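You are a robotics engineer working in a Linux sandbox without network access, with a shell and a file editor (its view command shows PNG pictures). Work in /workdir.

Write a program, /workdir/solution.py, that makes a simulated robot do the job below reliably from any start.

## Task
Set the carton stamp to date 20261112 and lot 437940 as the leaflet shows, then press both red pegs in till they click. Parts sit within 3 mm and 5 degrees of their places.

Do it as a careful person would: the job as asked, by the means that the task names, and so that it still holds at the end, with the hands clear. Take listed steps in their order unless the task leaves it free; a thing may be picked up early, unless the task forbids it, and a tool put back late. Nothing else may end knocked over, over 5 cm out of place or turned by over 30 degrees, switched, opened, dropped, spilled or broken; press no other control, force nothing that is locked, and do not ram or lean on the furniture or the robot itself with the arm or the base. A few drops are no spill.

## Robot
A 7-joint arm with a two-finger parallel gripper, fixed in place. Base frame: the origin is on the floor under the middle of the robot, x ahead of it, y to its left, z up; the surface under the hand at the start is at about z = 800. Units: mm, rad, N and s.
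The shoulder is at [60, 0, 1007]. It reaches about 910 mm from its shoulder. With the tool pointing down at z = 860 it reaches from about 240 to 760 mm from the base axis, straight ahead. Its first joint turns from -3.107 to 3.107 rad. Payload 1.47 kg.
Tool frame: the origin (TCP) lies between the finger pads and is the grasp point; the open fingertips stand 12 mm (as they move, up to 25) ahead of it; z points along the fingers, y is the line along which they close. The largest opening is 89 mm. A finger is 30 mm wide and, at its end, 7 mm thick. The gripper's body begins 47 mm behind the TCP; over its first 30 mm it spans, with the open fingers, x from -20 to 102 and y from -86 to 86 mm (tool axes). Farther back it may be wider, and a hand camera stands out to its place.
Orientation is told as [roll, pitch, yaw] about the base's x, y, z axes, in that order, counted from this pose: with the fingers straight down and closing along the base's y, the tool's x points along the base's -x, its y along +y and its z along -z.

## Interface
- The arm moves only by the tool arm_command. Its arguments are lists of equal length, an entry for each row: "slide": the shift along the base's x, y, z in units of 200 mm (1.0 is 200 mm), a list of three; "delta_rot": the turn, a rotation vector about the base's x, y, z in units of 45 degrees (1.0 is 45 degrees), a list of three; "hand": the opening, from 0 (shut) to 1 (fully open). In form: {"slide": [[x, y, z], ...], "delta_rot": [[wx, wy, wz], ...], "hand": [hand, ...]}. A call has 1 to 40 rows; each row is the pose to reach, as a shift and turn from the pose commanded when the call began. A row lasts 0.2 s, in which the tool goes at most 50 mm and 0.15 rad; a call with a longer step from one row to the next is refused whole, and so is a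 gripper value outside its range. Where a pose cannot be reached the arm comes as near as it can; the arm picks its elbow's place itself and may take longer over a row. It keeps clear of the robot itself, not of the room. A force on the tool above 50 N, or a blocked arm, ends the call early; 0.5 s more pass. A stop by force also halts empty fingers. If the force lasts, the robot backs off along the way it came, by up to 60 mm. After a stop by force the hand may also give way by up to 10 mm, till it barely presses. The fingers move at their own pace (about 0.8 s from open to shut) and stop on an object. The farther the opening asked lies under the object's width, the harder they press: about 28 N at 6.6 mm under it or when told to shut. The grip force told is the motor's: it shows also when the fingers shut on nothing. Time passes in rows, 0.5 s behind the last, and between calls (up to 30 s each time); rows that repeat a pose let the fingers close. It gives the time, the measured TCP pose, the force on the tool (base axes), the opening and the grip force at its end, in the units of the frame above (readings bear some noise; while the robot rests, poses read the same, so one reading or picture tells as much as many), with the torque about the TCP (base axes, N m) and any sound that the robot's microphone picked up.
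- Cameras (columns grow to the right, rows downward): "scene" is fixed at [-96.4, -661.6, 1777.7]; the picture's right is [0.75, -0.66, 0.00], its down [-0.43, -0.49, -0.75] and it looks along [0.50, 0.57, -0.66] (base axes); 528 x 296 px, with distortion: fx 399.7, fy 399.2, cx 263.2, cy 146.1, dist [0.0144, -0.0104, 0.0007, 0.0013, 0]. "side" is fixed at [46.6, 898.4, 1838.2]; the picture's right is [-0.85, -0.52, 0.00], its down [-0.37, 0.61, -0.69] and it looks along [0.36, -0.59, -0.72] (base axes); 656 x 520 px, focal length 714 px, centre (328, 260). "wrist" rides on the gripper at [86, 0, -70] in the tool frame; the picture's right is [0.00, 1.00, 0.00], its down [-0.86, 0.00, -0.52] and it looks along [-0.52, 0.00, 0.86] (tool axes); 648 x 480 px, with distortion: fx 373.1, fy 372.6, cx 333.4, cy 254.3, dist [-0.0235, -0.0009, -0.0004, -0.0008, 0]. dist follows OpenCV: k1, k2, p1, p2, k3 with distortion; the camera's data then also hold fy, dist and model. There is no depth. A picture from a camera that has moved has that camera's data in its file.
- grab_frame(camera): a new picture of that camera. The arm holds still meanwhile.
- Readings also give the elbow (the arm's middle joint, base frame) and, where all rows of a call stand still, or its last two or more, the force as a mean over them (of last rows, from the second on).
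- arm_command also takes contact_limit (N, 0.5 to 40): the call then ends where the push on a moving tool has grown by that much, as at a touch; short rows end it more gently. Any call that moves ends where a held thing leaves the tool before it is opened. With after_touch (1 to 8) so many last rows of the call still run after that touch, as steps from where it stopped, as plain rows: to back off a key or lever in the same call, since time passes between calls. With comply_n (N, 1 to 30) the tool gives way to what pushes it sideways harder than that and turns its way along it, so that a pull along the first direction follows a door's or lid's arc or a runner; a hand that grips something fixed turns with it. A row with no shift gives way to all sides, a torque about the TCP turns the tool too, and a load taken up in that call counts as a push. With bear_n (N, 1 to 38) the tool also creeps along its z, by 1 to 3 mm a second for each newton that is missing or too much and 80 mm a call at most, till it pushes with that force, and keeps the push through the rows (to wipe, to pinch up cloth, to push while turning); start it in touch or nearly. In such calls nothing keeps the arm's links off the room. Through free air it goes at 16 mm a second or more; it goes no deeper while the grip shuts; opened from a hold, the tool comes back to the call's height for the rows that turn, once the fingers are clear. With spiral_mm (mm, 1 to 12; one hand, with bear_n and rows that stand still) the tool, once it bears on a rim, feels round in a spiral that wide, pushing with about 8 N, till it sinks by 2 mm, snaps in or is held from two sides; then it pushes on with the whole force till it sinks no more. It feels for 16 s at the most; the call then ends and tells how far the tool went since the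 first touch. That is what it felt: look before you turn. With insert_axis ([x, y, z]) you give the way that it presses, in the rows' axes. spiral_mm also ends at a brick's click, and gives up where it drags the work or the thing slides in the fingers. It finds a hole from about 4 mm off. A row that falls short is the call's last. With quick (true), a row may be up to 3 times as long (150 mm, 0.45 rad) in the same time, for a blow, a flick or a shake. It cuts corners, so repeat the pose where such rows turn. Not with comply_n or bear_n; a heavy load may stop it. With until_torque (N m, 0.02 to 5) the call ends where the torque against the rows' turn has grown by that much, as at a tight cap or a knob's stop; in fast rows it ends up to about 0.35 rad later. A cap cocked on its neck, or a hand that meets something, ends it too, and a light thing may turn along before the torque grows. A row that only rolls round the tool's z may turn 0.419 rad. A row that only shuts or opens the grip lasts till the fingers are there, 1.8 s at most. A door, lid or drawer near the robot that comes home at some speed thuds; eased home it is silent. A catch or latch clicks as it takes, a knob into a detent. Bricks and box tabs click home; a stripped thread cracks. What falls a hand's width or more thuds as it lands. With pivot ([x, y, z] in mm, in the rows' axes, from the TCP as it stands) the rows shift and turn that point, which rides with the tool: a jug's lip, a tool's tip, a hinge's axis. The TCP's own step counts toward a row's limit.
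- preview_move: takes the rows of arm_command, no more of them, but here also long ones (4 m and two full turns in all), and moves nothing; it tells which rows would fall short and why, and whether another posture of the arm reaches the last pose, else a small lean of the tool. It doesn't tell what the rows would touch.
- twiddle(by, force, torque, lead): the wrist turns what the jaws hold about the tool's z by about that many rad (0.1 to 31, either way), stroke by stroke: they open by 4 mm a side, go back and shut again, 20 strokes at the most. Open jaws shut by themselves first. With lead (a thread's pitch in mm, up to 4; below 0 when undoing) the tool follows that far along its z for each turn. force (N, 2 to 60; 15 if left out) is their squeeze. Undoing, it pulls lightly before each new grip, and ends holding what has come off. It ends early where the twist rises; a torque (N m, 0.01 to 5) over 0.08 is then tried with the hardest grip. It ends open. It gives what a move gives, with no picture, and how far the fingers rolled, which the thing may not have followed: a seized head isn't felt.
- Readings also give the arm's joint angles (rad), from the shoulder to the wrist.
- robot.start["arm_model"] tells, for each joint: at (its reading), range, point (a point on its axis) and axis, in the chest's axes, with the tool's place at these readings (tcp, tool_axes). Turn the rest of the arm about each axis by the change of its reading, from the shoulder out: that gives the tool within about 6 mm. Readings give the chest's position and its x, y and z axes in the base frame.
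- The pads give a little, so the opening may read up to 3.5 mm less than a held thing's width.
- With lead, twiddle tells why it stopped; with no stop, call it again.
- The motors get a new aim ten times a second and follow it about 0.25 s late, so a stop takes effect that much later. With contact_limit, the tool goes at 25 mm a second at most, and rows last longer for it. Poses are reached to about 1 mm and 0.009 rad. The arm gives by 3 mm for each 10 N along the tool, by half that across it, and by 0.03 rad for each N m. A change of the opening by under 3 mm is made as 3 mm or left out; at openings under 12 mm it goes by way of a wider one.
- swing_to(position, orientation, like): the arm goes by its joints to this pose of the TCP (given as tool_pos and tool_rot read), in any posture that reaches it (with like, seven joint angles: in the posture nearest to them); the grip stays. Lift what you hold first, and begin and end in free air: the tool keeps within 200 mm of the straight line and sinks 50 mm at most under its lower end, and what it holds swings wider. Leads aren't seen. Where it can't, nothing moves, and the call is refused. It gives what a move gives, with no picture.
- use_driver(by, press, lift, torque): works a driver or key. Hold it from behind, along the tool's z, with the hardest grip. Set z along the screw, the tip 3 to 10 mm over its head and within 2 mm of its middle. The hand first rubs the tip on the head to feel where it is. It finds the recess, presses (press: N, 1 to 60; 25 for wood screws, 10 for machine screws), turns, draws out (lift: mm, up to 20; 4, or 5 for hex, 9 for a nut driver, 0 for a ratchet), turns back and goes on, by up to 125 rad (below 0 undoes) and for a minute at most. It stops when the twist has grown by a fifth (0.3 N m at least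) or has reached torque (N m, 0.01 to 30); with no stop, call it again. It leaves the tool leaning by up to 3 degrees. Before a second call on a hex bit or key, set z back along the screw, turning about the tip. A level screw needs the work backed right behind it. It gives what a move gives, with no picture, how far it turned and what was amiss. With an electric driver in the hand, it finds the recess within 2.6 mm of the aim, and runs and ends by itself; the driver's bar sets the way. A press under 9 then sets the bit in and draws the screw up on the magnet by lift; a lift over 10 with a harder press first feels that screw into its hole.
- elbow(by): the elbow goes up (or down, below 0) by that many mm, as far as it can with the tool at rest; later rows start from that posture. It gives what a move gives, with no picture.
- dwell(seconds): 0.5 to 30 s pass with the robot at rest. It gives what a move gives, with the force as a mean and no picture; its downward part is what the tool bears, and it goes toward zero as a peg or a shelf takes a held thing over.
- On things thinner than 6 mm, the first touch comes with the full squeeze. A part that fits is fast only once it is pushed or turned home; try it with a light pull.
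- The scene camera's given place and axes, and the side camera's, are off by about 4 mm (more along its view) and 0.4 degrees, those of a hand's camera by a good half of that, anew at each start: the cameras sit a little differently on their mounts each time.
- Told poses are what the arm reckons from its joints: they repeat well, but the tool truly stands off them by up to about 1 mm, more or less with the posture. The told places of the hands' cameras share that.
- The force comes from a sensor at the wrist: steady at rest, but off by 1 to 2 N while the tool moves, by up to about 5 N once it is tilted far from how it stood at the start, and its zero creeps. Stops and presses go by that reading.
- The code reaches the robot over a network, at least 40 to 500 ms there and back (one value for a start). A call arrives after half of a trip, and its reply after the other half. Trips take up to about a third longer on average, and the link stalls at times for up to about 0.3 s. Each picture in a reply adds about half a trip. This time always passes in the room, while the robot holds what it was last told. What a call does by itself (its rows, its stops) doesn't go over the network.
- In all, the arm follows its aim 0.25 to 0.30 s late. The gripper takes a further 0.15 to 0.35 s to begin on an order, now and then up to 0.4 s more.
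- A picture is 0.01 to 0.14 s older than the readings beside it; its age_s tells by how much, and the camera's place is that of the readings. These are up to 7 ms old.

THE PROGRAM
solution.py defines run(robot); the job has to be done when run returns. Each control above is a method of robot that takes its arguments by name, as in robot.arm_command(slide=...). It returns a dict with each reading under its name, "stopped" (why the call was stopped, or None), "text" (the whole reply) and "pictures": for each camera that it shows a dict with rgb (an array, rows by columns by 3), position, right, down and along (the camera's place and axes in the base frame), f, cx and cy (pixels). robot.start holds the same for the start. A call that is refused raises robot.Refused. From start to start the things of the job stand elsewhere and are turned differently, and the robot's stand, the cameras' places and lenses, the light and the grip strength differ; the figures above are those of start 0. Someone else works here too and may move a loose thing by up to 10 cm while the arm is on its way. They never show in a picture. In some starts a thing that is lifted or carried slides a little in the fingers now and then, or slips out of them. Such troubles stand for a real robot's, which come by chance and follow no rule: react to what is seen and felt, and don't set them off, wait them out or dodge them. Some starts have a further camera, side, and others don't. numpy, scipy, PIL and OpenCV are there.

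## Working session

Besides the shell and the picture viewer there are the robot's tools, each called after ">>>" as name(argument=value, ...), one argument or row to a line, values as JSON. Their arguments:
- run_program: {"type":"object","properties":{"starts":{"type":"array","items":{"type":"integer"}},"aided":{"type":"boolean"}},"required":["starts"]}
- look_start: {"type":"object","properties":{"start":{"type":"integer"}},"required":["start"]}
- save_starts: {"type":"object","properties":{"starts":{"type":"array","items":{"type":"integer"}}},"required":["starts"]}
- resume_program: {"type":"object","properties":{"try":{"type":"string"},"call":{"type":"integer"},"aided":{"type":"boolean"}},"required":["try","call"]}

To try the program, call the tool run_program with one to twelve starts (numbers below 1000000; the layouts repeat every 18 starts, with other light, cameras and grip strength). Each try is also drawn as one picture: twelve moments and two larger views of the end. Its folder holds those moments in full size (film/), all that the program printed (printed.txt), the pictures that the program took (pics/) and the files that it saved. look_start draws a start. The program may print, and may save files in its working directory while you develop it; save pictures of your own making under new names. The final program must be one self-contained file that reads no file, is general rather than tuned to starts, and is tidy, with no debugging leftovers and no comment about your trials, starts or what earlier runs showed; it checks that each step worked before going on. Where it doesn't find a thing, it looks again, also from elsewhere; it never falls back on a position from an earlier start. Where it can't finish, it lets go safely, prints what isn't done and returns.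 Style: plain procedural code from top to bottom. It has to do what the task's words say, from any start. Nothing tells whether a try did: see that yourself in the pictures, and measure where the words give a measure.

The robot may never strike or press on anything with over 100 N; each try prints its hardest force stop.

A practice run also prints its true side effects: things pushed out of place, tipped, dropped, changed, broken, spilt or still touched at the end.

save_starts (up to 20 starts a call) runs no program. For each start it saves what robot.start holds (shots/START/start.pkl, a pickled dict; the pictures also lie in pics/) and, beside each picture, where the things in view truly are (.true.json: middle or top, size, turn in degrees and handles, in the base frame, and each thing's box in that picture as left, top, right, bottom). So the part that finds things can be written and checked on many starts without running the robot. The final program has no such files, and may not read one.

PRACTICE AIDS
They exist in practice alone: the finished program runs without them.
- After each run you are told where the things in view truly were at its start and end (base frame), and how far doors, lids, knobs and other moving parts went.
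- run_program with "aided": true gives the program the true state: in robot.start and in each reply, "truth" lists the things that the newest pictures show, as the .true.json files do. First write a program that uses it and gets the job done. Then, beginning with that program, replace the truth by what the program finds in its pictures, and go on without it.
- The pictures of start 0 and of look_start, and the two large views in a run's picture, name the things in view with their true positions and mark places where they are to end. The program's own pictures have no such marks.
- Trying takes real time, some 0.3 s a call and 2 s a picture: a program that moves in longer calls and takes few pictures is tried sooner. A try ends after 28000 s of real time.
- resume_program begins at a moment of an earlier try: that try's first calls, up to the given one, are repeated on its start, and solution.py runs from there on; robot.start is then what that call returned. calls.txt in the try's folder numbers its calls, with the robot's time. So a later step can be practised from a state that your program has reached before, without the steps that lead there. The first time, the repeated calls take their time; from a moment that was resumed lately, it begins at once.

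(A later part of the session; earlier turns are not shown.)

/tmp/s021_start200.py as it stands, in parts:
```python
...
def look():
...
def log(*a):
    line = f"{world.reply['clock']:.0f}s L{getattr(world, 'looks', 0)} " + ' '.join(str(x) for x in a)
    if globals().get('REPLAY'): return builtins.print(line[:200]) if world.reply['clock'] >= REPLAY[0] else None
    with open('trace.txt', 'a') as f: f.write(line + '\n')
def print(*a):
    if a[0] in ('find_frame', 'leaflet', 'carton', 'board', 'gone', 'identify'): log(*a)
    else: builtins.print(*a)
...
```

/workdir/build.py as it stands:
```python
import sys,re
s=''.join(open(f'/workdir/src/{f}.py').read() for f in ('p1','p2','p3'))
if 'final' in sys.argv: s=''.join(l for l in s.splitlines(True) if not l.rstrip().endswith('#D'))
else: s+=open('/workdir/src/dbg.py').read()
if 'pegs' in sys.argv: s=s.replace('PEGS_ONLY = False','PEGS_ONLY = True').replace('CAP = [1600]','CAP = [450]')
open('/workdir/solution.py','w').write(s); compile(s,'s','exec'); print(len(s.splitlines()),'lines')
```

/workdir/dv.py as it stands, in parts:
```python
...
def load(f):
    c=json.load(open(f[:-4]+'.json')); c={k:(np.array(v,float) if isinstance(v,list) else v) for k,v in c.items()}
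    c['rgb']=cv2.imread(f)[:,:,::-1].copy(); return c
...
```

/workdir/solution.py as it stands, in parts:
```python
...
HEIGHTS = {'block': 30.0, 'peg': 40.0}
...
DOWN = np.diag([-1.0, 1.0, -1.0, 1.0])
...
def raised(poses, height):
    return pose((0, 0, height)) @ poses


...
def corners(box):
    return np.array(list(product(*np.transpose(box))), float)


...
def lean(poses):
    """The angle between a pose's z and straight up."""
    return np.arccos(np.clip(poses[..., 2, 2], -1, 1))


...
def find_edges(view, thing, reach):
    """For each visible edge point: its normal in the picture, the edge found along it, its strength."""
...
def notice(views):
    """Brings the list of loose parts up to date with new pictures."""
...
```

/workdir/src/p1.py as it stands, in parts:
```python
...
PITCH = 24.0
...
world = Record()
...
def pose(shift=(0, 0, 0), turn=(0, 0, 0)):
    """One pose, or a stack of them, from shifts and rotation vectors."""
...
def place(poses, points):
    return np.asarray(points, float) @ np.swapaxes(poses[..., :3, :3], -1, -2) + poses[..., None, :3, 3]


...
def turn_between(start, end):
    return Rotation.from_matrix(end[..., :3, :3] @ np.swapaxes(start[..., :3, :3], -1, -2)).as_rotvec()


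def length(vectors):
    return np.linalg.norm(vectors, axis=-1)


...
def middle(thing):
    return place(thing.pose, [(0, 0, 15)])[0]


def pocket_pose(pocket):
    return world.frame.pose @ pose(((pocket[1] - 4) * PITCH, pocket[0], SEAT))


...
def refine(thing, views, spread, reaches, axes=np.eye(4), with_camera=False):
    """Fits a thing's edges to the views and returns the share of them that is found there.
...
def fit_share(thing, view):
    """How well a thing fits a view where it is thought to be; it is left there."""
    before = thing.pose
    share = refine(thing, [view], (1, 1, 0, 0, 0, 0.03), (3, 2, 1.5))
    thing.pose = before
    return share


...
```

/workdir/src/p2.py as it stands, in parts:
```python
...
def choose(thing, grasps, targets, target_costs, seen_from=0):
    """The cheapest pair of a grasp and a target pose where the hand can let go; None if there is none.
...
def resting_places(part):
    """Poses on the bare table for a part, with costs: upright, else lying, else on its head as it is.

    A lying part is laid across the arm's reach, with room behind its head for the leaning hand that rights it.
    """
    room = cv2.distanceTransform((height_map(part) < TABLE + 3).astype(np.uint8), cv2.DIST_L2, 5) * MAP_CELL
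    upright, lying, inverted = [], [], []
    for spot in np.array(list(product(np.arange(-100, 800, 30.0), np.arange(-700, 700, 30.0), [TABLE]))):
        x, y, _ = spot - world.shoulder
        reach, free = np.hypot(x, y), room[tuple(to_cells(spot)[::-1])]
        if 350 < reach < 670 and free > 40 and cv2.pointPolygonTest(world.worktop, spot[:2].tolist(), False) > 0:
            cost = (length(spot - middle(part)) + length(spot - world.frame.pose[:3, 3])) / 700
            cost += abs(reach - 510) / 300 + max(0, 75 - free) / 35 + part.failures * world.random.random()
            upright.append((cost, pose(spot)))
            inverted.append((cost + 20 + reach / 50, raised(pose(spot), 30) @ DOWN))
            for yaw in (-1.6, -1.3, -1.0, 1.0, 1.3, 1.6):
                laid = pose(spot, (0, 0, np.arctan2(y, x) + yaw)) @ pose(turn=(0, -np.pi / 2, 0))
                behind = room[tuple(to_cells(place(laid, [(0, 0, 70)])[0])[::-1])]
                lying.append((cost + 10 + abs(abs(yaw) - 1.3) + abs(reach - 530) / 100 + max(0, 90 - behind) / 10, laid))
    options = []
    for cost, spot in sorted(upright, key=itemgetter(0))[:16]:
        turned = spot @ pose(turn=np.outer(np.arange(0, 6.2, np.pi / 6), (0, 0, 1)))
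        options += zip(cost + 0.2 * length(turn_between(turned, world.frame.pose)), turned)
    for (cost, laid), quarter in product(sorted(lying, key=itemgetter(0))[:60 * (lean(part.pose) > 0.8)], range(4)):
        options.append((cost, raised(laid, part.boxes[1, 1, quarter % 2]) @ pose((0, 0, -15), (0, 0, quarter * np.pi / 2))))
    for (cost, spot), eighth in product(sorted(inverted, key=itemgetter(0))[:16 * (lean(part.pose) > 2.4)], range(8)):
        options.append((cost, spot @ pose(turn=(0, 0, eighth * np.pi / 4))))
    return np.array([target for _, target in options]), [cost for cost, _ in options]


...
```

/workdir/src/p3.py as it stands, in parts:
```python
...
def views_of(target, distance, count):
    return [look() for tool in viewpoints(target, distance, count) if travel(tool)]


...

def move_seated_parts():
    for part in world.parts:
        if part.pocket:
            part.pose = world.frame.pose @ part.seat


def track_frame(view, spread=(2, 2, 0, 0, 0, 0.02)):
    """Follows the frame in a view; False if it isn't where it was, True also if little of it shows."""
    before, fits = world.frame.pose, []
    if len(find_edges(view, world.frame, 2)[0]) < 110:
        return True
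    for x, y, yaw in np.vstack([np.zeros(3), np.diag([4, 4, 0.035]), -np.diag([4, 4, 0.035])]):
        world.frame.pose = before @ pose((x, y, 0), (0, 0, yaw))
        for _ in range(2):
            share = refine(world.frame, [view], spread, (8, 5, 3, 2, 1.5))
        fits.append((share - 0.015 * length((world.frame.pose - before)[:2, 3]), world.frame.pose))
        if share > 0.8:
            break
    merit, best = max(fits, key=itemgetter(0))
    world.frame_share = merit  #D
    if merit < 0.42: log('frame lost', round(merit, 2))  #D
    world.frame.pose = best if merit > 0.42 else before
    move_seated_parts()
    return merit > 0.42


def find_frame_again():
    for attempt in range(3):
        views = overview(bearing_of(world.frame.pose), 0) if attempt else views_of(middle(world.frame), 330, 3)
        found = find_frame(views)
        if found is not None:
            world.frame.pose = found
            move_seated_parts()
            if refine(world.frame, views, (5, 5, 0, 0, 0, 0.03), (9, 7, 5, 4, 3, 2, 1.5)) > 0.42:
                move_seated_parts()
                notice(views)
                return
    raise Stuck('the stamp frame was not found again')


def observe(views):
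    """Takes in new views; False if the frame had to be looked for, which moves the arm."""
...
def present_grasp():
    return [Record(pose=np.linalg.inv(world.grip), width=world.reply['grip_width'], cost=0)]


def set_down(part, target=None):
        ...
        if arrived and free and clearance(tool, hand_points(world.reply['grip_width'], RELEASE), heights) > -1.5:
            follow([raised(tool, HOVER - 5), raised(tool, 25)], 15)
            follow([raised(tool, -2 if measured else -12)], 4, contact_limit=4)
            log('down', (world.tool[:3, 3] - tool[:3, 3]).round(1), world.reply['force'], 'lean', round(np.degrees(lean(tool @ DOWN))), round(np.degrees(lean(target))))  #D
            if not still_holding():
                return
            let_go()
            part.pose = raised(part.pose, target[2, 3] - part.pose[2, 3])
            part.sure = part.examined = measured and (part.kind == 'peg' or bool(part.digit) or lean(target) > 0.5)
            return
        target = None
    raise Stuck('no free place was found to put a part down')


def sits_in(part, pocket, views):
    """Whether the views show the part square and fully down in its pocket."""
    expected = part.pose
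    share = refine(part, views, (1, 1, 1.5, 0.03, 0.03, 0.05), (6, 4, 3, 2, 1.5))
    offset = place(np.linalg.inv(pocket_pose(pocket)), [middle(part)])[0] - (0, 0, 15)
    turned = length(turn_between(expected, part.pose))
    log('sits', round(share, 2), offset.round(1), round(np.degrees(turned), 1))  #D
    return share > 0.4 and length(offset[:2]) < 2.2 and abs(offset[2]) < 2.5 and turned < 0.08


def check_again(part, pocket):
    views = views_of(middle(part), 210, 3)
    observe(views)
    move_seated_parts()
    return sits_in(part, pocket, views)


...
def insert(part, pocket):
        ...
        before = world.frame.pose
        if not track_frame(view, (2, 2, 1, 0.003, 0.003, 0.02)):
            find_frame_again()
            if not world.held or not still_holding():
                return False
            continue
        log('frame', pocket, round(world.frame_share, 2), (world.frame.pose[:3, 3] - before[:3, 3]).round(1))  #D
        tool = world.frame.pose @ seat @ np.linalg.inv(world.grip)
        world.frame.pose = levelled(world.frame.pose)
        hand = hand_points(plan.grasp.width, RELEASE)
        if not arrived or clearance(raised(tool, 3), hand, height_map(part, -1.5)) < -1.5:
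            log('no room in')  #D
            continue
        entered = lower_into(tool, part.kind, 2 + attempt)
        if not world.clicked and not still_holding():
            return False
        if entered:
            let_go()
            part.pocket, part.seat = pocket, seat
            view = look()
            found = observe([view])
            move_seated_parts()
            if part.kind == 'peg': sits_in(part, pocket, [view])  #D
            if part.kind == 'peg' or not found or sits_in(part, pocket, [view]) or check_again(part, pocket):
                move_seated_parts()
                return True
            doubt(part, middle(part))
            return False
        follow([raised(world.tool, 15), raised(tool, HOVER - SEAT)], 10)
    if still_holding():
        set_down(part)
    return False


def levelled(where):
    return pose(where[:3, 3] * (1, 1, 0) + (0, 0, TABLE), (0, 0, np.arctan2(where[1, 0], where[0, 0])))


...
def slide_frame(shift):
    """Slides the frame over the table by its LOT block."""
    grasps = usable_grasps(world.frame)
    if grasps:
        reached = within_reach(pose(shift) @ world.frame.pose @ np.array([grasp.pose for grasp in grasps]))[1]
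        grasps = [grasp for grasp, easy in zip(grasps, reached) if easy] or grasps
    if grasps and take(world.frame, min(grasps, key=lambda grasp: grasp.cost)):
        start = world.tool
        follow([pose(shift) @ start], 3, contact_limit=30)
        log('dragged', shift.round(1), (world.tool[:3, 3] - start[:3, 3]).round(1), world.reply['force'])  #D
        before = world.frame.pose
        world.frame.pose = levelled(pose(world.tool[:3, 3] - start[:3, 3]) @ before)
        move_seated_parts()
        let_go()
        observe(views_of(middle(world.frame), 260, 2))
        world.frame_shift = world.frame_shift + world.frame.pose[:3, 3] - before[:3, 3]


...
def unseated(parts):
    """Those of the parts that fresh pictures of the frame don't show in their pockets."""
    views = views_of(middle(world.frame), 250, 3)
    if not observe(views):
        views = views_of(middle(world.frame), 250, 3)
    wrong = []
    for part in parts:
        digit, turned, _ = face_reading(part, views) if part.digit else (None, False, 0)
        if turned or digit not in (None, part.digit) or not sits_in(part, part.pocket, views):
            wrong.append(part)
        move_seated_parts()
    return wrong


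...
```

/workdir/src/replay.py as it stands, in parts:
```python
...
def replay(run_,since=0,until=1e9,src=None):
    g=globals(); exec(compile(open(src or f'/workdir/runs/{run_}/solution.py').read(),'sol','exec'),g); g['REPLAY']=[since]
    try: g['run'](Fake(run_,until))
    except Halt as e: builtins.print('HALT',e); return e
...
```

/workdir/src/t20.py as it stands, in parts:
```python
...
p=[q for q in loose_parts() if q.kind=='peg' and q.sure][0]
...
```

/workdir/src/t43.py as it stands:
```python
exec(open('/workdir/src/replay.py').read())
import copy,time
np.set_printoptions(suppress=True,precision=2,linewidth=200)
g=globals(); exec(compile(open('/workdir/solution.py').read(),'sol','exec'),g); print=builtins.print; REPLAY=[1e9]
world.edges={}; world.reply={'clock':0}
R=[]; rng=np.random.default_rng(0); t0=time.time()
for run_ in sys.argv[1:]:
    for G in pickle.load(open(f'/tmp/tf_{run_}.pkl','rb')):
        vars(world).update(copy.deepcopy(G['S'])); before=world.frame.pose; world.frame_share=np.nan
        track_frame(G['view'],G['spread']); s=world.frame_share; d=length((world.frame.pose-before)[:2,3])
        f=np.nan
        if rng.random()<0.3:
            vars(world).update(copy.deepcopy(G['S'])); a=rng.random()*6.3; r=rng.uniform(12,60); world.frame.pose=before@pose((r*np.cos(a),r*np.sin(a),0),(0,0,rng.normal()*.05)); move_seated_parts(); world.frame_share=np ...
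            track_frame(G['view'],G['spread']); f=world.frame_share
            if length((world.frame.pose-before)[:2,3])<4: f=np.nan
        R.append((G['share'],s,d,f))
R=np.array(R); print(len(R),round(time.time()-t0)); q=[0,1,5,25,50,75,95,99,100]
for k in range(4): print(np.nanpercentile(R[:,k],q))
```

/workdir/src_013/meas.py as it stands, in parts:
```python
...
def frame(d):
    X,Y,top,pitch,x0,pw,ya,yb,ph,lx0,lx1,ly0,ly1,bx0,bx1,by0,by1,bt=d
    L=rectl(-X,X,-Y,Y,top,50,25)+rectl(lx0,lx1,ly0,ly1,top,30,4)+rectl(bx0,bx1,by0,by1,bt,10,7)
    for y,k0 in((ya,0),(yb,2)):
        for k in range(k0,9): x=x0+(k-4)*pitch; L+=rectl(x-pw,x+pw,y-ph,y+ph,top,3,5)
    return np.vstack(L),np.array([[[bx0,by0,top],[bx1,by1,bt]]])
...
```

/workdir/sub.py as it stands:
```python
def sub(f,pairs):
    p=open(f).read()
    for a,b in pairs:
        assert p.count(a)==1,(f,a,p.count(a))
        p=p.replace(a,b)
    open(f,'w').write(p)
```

```bash
cd /workdir && python3 - <<'E'
from sub import sub
sub('src/p3.py',[
("""    world.frame_share = merit  #D
    if merit < 0.42: log('frame lost', round(merit, 2))  #D
    world.frame.pose = best if merit > 0.42 else before
    move_seated_parts()
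    return merit > 0.42
""","""    shares = []
    for pockets_off in (0, 1, -1, 2, -2, 3, -3, 4, -4):
        put_frame(best @ pose((pockets_off * PITCH, 0, 0)))
        shares.append(fit_share(world.frame, view))
    found = merit > 0.46 and shares[0] > max(shares) - 0.08
    world.frame_share = merit  #D
    if not found: log('frame lost', round(merit, 2), np.round(shares, 2))  #D
    put_frame(best if found else before)
    return found
"""),
("""def move_seated_parts():
    for part in world.parts:
        if part.pocket:
            part.pose = world.frame.pose @ part.seat
""","""def put_frame(where):
    \"\"\"Takes the frame to be at a pose, with the parts that sit in it.\"\"\"
    world.frame.pose = where
    for part in world.parts:
        if part.pocket:
            part.pose = where @ part.seat
"""),
("        world.frame.pose = before @ pose((x, y, 0), (0, 0, yaw))\n","        put_frame(before @ pose((x, y, 0), (0, 0, yaw)))\n"),
("""            world.frame.pose = found
            move_seated_parts()
            if refine(world.frame, views, (5, 5, 0, 0, 0, 0.03), (9, 7, 5, 4, 3, 2, 1.5)) > 0.42:
                move_seated_parts()
""","""            put_frame(found)
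            if refine(world.frame, views, (5, 5, 0, 0, 0, 0.03), (9, 7, 5, 4, 3, 2, 1.5)) > 0.42:
                put_frame(world.frame.pose)
"""),
("""    offset = place(np.linalg.inv(pocket_pose(pocket)), [middle(part)])[0] - (0, 0, 15)
    turned = length(turn_between(expected, part.pose))
""","""    offset = place(np.linalg.inv(pocket_pose(part.pocket)), [middle(part)])[0] - (0, 0, 15)
    turned = length(turn_between(expected, part.pose))
    part.pose = expected
"""),
("def sits_in(part, pocket, views):","def sits_in(part, views):"),
("""def check_again(part, pocket):
    views = views_of(middle(part), 210, 3)
    observe(views)
    move_seated_parts()
    return sits_in(part, pocket, views)
""","""def check_again(part):
    views = views_of(middle(part), 210, 3)
    observe(views)
    return sits_in(part, views)
"""),
("""            part.pocket, part.seat = pocket, seat
            view = look()
            found = observe([view])
            move_seated_parts()
            if part.kind == 'peg': sits_in(part, pocket, [view])  #D
            if part.kind == 'peg' or not found or sits_in(part, pocket, [view]) or check_again(part, pocket):
                move_seated_parts()
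                return True
""","""            part.pocket, part.seat = pocket, seat
            put_frame(world.frame.pose)
            view = look()
            found = observe([view])
            if part.kind == 'peg': sits_in(part, [view])  #D
            if part.kind == 'peg' or not found or sits_in(part, [view]) or check_again(part):
                return True
"""),
("        world.frame.pose = levelled(world.frame.pose)\n","        put_frame(levelled(world.frame.pose))\n"),
("""        world.frame.pose = levelled(pose(world.tool[:3, 3] - start[:3, 3]) @ before)
        move_seated_parts()
""","""        put_frame(levelled(pose(world.tool[:3, 3] - start[:3, 3]) @ before))
"""),
("""        if turned or digit not in (None, part.digit) or not sits_in(part, part.pocket, views):
            wrong.append(part)
        move_seated_parts()
""","""        if turned or digit not in (None, part.digit) or not sits_in(part, views):
            wrong.append(part)
"""),
])
E
grep -n "move_seated_parts\|sits_in\|check_again" src/p*.py; python3 build.py; cat > src/t44.py <<'E'
exec(open('/workdir/src/t43.py').read().split('R=[]')[0])
REPLAY=[0]; n=0; miss=0; m=0; rng=np.random.default_rng(0); t0=time.time()
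for run_ in sys.argv[1:]:
    for G in pickle.load(open(f'/tmp/tf_{run_}.pkl','rb')):
        vars(world).update(copy.deepcopy(G['S'])); REPLAY[0]=0
        track_frame(G['view'],G['spread']); n+=1
        if rng.random()<0.2:
            REPLAY[0]=1e9; true=world.frame.pose; put_frame(true@pose((rng.choice([-1,1,2,-2,3])*24+rng.normal()*2,rng.normal()*2,0))); world.frame_share=None; m+=1
            if track_frame(G['view'],G['spread']) and world.frame_share: miss+=1
print(n,m,miss,time.time()-t0)
E
(python3 src/t44.py 021_start19{0,2,3,4} > /tmp/a.txt 2>&1 &  python3 src/t44.py 021_start{195,196,197,200} > /tmp/b.txt 2>&1; wait; cat /tmp/a.txt /tmp/b.txt | cut -c1-190 | tail -20)
```

```text
src/p3.py:305:def sits_in(part, views):
src/p3.py:316:def check_again(part):
src/p3.py:319:    return sits_in(part, views)
src/p3.py:410:            if part.kind == 'peg': sits_in(part, [view])  #D
src/p3.py:411:            if part.kind == 'peg' or not found or sits_in(part, [view]) or check_again(part):
src/p3.py:524:        if turned or digit not in (None, part.digit) or not sits_in(part, views):
1743 lines
215 40 5 169.51592135429382
213 40 0 185.23970103263855
```

```bash
cd /workdir && sed -n '/^def put_frame/,/^def observe/p' src/p3.py && sed -n '/^def edges_of/,/^# ---/p' src/p1.py && tail -25 runs/021_start191/trace.txt | cut -c1-150
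```

```text
def put_frame(where):
    """Takes the frame to be at a pose, with the parts that sit in it."""
    world.frame.pose = where
    for part in world.parts:
        if part.pocket:
            part.pose = where @ part.seat


def track_frame(view, spread=(2, 2, 0, 0, 0, 0.02)):
    """Follows the frame in a view; False if it isn't where it was, True also if little of it shows."""
    before, fits = world.frame.pose, []
    if len(find_edges(view, world.frame, 2)[0]) < 110:
        return True
    for x, y, yaw in np.vstack([np.zeros(3), np.diag([4, 4, 0.035]), -np.diag([4, 4, 0.035])]):
        put_frame(before @ pose((x, y, 0), (0, 0, yaw)))
        for _ in range(2):
            share = refine(world.frame, [view], spread, (8, 5, 3, 2, 1.5))
        fits.append((share - 0.015 * length((world.frame.pose - before)[:2, 3]), world.frame.pose))
        if share > 0.8:
            break
    merit, best = max(fits, key=itemgetter(0))
    shares = []
    for pockets_off in (0, 1, -1, 2, -2, 3, -3, 4, -4):
        put_frame(best @ pose((pockets_off * PITCH, 0, 0)))
        shares.append(fit_share(world.frame, view))
    found = merit > 0.46 and shares[0] > max(shares) - 0.08
    world.frame_share = merit  #D
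    if not found: log('frame lost', round(merit, 2), np.round(shares, 2))  #D
    put_frame(best if found else before)
    return found


def find_frame_again():
    for attempt in range(3):
        views = overview(bearing_of(world.frame.pose), 0) if attempt else views_of(middle(world.frame), 330, 3)
        found = find_frame(views)
        if found is not None:
            put_frame(found)
            if refine(world.frame, views, (5, 5, 0, 0, 0, 0.03), (9, 7, 5, 4, 3, 2, 1.5)) > 0.42:
                put_frame(world.frame.pose)
                notice(views)
                return
    raise Stuck('the stamp frame was not found again')


def observe(views):
def edges_of(thing):
    """A thing's edges; the digits that sit in the frame count among the frame's."""
    edges = [model_edges(thing.kind, thing.digit)]
    for part in world.parts:
        if thing is world.frame and part.pocket and part.digit:
            block = model_edges(part.kind, part.digit)
            edges.append(block[block[:, 2] > 29] + np.r_[part.seat[:3, 3], 0, 0, 0])
    return np.vstack(edges)


# ---------------------------------------------------------------- pictures
148s L27 gripped 0.57 [0. 0. 0.] [0.5 0.5 0. ] [-0.1  0.2  0.2] [ 0.3  0.4 -0.2] 28.0
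155s L28 grip 0.48 0.57 0.3 [-0. -0.  0.]
155s L28 frame (30.5, 3) 0.72 [0.2 0.8 0.6]
160s L28 in block [ 0.   0.2 17.2] [ 0.5  0.1 -0.6] [1.2, -2.1, 1.8] lean 0 28.0 []
163s L29 sits 0.83 [ 0.3 -0.   0. ] 0.7
165s L30 take 1 0.83 True [ 0.  -0.3  0. ] [493. 332. 814.] lean 1 open 41
172s L31 gripped 0.71 [0. 0. 0.] [-0.1  0.3  0. ] [0.4 0.1 0.1] [-0.2 -0.3  0.3] 28.0
177s L32 grip 0.61 0.71 0.0 [-0. -0. -0.]
177s L32 frame (30.5, 4) 0.77 [-0.2  0.3  0.6]
183s L32 in block [ 0.4  0.7 17.8] [ 0.9  0.1 -0.8] [1.8, -2.2, 1.2] lean 0 28.0 []
186s L33 sits 0.8 [0.  0.3 0.6] 0.9
189s L34 take 1 0.84 True [1.3 0.4 0. ] [738.  94. 816.] lean 2 open 41
196s L35 gripped 0.73 [0. 0. 0.] [ 0.9  0.4 -0. ] [ 0.7 -0.7 -0.2] [-0.5 -0.1 -0.1] 28.0
203s L35 SHORT stopped in row 20: the held thing left the tool; the commanded pose is now the measured one [50.5 28.   0.8] [-0.6, -0.4, 0.5] [0.346, 
203s L35 LOST 1 [695.  66. 893.] stopped in row 20: the held thing left the tool; the commanded pose is now the measured one
215s L38 new block [711.  99. 814.] 351
215s L38 gone block None [ 904. -404.  814.] [0.]
222s L39 take 1 0.57 True [0.7 1.1 0. ] [740. 378. 815.] lean 41 open 41
227s L40 gripped 0.32 [0. 0. 0.] [-1.3  0.1  1.1] [ 0.6 -0.7  0.2] [-0.1  0.  -0. ] 28.0
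240s L41 grip 0.64 0.32 1.9 [ 0. -0. -0.]
240s L41 SLID 0.82 [3.1 0.5 4.4] [-0.  22.3  0. ]
240s L41 frame (30.5, 5) 0.59 [-0.6  1.7 -0.5]
240s L41 no room in
240s L41 no insertion
245s L41 SHORT stopped in row 14: the force on the tool changed by as much as was asked; the commanded pose now lies on the row's line, as far along a
```

```bash
cd /workdir && python3 - <<'E'
from sub import sub
sub('src/p3.py',[
('''def track_frame(view, spread=(2, 2, 0, 0, 0, 0.02)):
    """Follows the frame in a view; False if it isn't where it was, True also if little of it shows."""
    before, fits = world.frame.pose, []
    if len(find_edges(view, world.frame, 2)[0]) < 110:
        return True
    for x, y, yaw in np.vstack([np.zeros(3), np.diag([4, 4, 0.035]), -np.diag([4, 4, 0.035])]):
        put_frame(before @ pose((x, y, 0), (0, 0, yaw)))
        for _ in range(2):
            share = refine(world.frame, [view], spread, (8, 5, 3, 2, 1.5))
        fits.append((share - 0.015 * length((world.frame.pose - before)[:2, 3]), world.frame.pose))
        if share > 0.8:
            break
    merit, best = max(fits, key=itemgetter(0))
    shares = []
    for pockets_off in (0, 1, -1, 2, -2, 3, -3, 4, -4):
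        put_frame(best @ pose((pockets_off * PITCH, 0, 0)))
        shares.append(fit_share(world.frame, view))
    found = merit > 0.46 and shares[0] > max(shares) - 0.08
    world.frame_share = merit  #D
    if not found: log('frame lost', round(merit, 2), np.round(shares, 2))  #D
''','''def fit_frame(guess, views, spread):
    """The frame's best fit from several starts near a guess, as (merit, pose)."""
    fits = []
    for x, y, yaw in np.vstack([np.zeros(3), np.diag([4, 4, 0.035]), -np.diag([4, 4, 0.035])]):
        put_frame(guess @ pose((x, y, 0), (0, 0, yaw)))
        for _ in range(2):
            share = refine(world.frame, views, spread, (8, 5, 3, 2, 1.5))
        fits.append((share - 0.015 * length((world.frame.pose - guess)[:2, 3]), world.frame.pose))
        if share > 0.8:
            break
    return max(fits, key=itemgetter(0))


def track_frame(view, spread=(2, 2, 0, 0, 0, 0.02)):
    """Follows the frame in a view; False if it isn't where it was, True also if little of it shows.

    The pockets look alike, so the frame may not fit better when it is shifted by whole pockets.
    """
    if len(find_edges(view, world.frame, 2)[0]) < 110:
        return True
    before, shares = world.frame.pose, []
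    merit, best = fit_frame(before, [view], spread)
    for pockets_off in (0, 1, -1, 2, -2, 3, -3, 4, -4):
        put_frame(best @ pose((pockets_off * PITCH, 0, 0)))
        shares.append(fit_share(world.frame, view))
    found = merit > 0.46 and shares[0] > max(shares) - 0.08
    world.frame_share = merit  #D
    if not found: log('frame lost', round(merit, 2), np.round(shares, 2))  #D
'''),
('''            put_frame(found)
            if refine(world.frame, views, (5, 5, 0, 0, 0, 0.03), (9, 7, 5, 4, 3, 2, 1.5)) > 0.42:
                put_frame(world.frame.pose)
                notice(views)
''','''            merit, best = fit_frame(found, views, (5, 5, 0, 0, 0, 0.03))
            log('refound', round(merit, 2), (best - found)[:2, 3].round(1))  #D
            put_frame(best)
            if merit > 0.4:
                notice(views)
'''),
("""            part.sure = part.examined = measured and (part.kind == 'peg' or bool(part.digit) or lean(target) > 0.5)
""","""            steady = abs(target[2, :3]).max() > 0.999
            readable = part.kind == 'peg' or bool(part.digit) or lean(target) > 0.5
            part.sure = part.examined = measured and steady and readable
"""),
])
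sub('src/p2.py',[
('''    """Poses on the bare table for a part, with costs: upright, else lying, else on its head as it is.
''','''    """Poses on the bare table for a part, with costs: upright, else lying, else on its head or just as it is held.
'''),
("raised(pose(spot), 30) @ DOWN))","raised(pose(spot), HEIGHTS[part.kind]) @ DOWN))"),
("""    options = []
    for cost, spot in sorted(upright, key=itemgetter(0))[:16]:
        turned = spot @ pose(turn=np.outer(np.arange(0, 6.2, np.pi / 6), (0, 0, 1)))
        options += zip(cost + 0.2 * length(turn_between(turned, world.frame.pose)), turned)
    for (cost, laid), quarter in product(sorted(lying, key=itemgetter(0))[:60 * (lean(part.pose) > 0.8)], range(4)):
""","""    options, held = [], part is world.held
    for cost, spot in sorted(upright, key=itemgetter(0))[:16]:
        turned = spot @ pose(turn=np.outer(np.arange(0, 6.2, np.pi / 6), (0, 0, 1)))
        options += zip(cost + 0.2 * length(turn_between(turned, world.frame.pose)), turned)
        if held:
            hanging = DOWN @ world.grip
            lowest = min(place(hanging, corners(box))[:, 2].min() for box in part.boxes)
            options += product([cost + 50], raised(turned @ hanging, -lowest))
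    for (cost, laid), quarter in product(sorted(lying, key=itemgetter(0))[:60 * (held or lean(part.pose) > 0.8)], range(4)):
"""),
])
E
python3 build.py; cat src/t20.py | head -20; python3 src/t19.py 021_start191 240 | tail -2; cat > src/t45.py <<'E'
exec(open('/workdir/src/replay.py').read())
g=globals(); exec(compile(open('/workdir/solution.py').read(),'sol','exec'),g); print=builtins.print; REPLAY=[0]
vars(world).update(pickle.load(open('/tmp/w_021_start191.pkl','rb'))); world.edges={}
part=world.held; print(world.reply['clock'], part.digit)
g0=world.grip
for a in (0,22,45,80,130,-40,-100):
    piv=pose(place(g0,[(0,0,20)])[0]); world.grip=piv@pose(turn=(0,np.radians(a),0))@np.linalg.inv(piv)@g0; part.pose=world.tool@world.grip
    T,C=resting_places(part); p=choose(part,present_grasp(),T,C); C=np.array(C); q=choose(part,present_grasp(),T[C>50],C[C>50])
    print(a,*[(round(np.degrees(lean(p.target))),round(np.degrees(lean(p.target@p.grasp.pose@DOWN))),p.target[:3,3].round()) if p else None for p in (p,q)])
E
python3 src/t45.py
```

```text
1758 lines
import sys,pickle,builtins,time
exec(open('/workdir/solution.py').read()); REPLAY=[0]
vars(world).update(pickle.load(open('/tmp/w_'+sys.argv[1]+'.pkl','rb'))); world.grasps={}; world.hands={}
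print=builtins.print
np.set_printoptions(suppress=True)
D=lambda T:round(np.degrees(lean(T@DOWN)))
p=[q for q in loose_parts() if q.kind=='peg' and q.sure][0]
t=time.time(); print(len(all_grasps('peg')),len(all_grasps('block')),time.time()-t)
t=time.time(); U=usable_grasps(p); print(len(U),time.time()-t)
for pocket in ((DATE_ROW,8),(LOT_ROW,8)):
    T=pocket_targets(p,pocket)
    plan=choose(p,[g for g in U if g.inserts],T,[0,0],0.15)
    print(plan and (D(plan.grasp.pose),plan.grasp.cost,plan.grasp.pose.round(2)))
t=time.time(); plan=choose(p,U,*resting_places(p)); print(time.time()-t, plan and (D(p.pose@plan.grasp.pose),plan.grasp.width,plan.target.round(2)))
HALT until
237.0 1
0 (0, 40, array([500., 140., 800.])) (40, 0, array([489.,  91., 804.]))
22 (62, 0, array([500., 167., 807.])) (62, 0, array([487., 117., 807.]))
45 (90, 5, array([511., 280., 810.])) (85, 0, array([485.,  85., 809.]))
80 (90, 30, array([511., 280., 810.])) (120, 0, array([487., 117., 823.]))
130 (180, 10, array([500., 110., 830.])) (170, 0, array([494., 129., 830.]))
-40 (0, 0, array([500., 140., 800.])) (0, 0, array([495., 132., 798.]))
-100 (90, 30, array([511., 280., 810.])) (60, 0, array([504., 117., 807.]))
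```

```bash
cd /workdir && grep -h "take peg\|identify peg" runs/021_start19[05]/trace.txt | cut -c1-130; echo; grep -h "take peg" runs/02[01]_start*/trace.txt runs/019*/trace.txt | awk '{print $5, $(NF-2)}' | sort -n | tr '\n' ';'
```

```text
596s L98 identify peg None [0.61 0.6  0.58 0.56 0.56 0.22] 96 [772.3 -76.8 809.2] [-1.    0.   -0.01]
604s L99 take peg 0.82 True [-0.1 -0.7  0. ] [772. -78. 809.] lean 10 open 41
630s L102 take peg 0.62 True [-0.   0.7  0. ] [ 531. -129.  810.] lean 60 open 41
656s L105 take peg 0.67 True [0.5 0.3 0. ] [ 531. -130.  815.] lean 10 open 29
699s L112 identify peg None [0.59 0.59 0.58 0.57 0.55 0.29] 96 [ 810.6 -170.9  808.7] [-1.   -0.01 -0.01]
708s L113 take peg 0.51 True [-0.   1.1  0. ] [ 811. -170.  809.] lean 21 open 53
737s L116 take peg 0.28 True [-0.3 -0.2  0. ] [530. 230. 810.] lean 60 open 41
746s L120 identify peg None [0.64 0.64 0.63 0.62 0.26 0.24] 96 [533.5 234.1 809.5] [-1.    0.   -0.02]
757s L121 take peg 0.53 True [-0.3 -0.1  0. ] [533. 234. 809.] lean 61 open 41
780s L124 take peg 0.79 True [-0.2  0.1  0. ] [501. 231. 815.] lean 10 open 29
625s L112 identify peg None [0.51 0.5  0.48 0.47 0.46 0.21] 96 [697.6 -92.  809.2] [-1.    0.03 -0.01]
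634s L113 take peg 0.78 True [-0.1 -1.   0. ] [697. -93. 809.] lean 2 open 41
668s L116 take peg 0.65 True [-0.4 -3.1  0. ] [ 470. -313.  810.] lean 60 open 41
688s L119 take peg 0.76 True [ 1.  -0.9  0. ] [ 471. -312.  815.] lean 0 open 29
738s L126 identify peg None [0.55 0.55 0.55 0.54 0.52 0.3 ] 96 [419.1 -11.7 810.9] [1.   0.   0.01]
746s L127 take peg 0.77 True [-1.2 -2.2  0. ] [418. -14. 811.] lean 1 open 41
773s L130 take peg 0.28 True [-1.5 -1.7  0. ] [469. 319. 810.] lean 60 open 41
781s L134 identify peg None [0.46 0.44 0.42 0.42 0.33 0.25] 96 [468.  318.9 808.1] [-1.    0.01 -0.02]
789s L135 take peg 0.77 True [2.3 0.5 0. ] [470. 320. 808.] lean 1 open 41
811s L138 take peg 0.22 True [-2.3 -0.6  0. ] [468. 319. 810.] lean 60 open 41
820s L142 identify peg None [0.46 0.45 0.44 0.3  0.29 0.27] 96 [466.4 320.5 810.3] [-1.    0.   -0.02]
831s L143 take peg 0.75 True [-1.2  0.5  0. ] [465. 321. 810.] lean 61 open 41
853s L146 take peg 0.76 True [ 1.2 -1.8  0. ] [441. 258. 815.] lean 0 open 29

0.22 60;0.28 60;0.28 60;0.45 60;0.51 21;0.53 61;0.56 2;0.56 2;0.56 60;0.6 0;0.6 60;0.6 60;0.62 60;0.62 60;0.63 60;0.64 60;0.65 60;0.65 60;0.66 0;0.67 0;0.67 1;0.67 10;0.67 10;0.67 60;0.68 0;0.68 1;0.69 60;0.7 0;0.7 0;0.7 0;0.71 0;0.71 0;0.71 60;0.72 2;0.72 61;0.75 0;0.75 1;0.75 2;0.75 2;0.75 61;0.76 0;0.76 0;0.76 0;0.76 0;0.76 10;0.77 0;0.77 1;0.77 1;0.77 22;0.78 2;0.79 1;0.79 10;0.79 60;0.79 60;0.81 0;0.82 1;0.82 10;
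```

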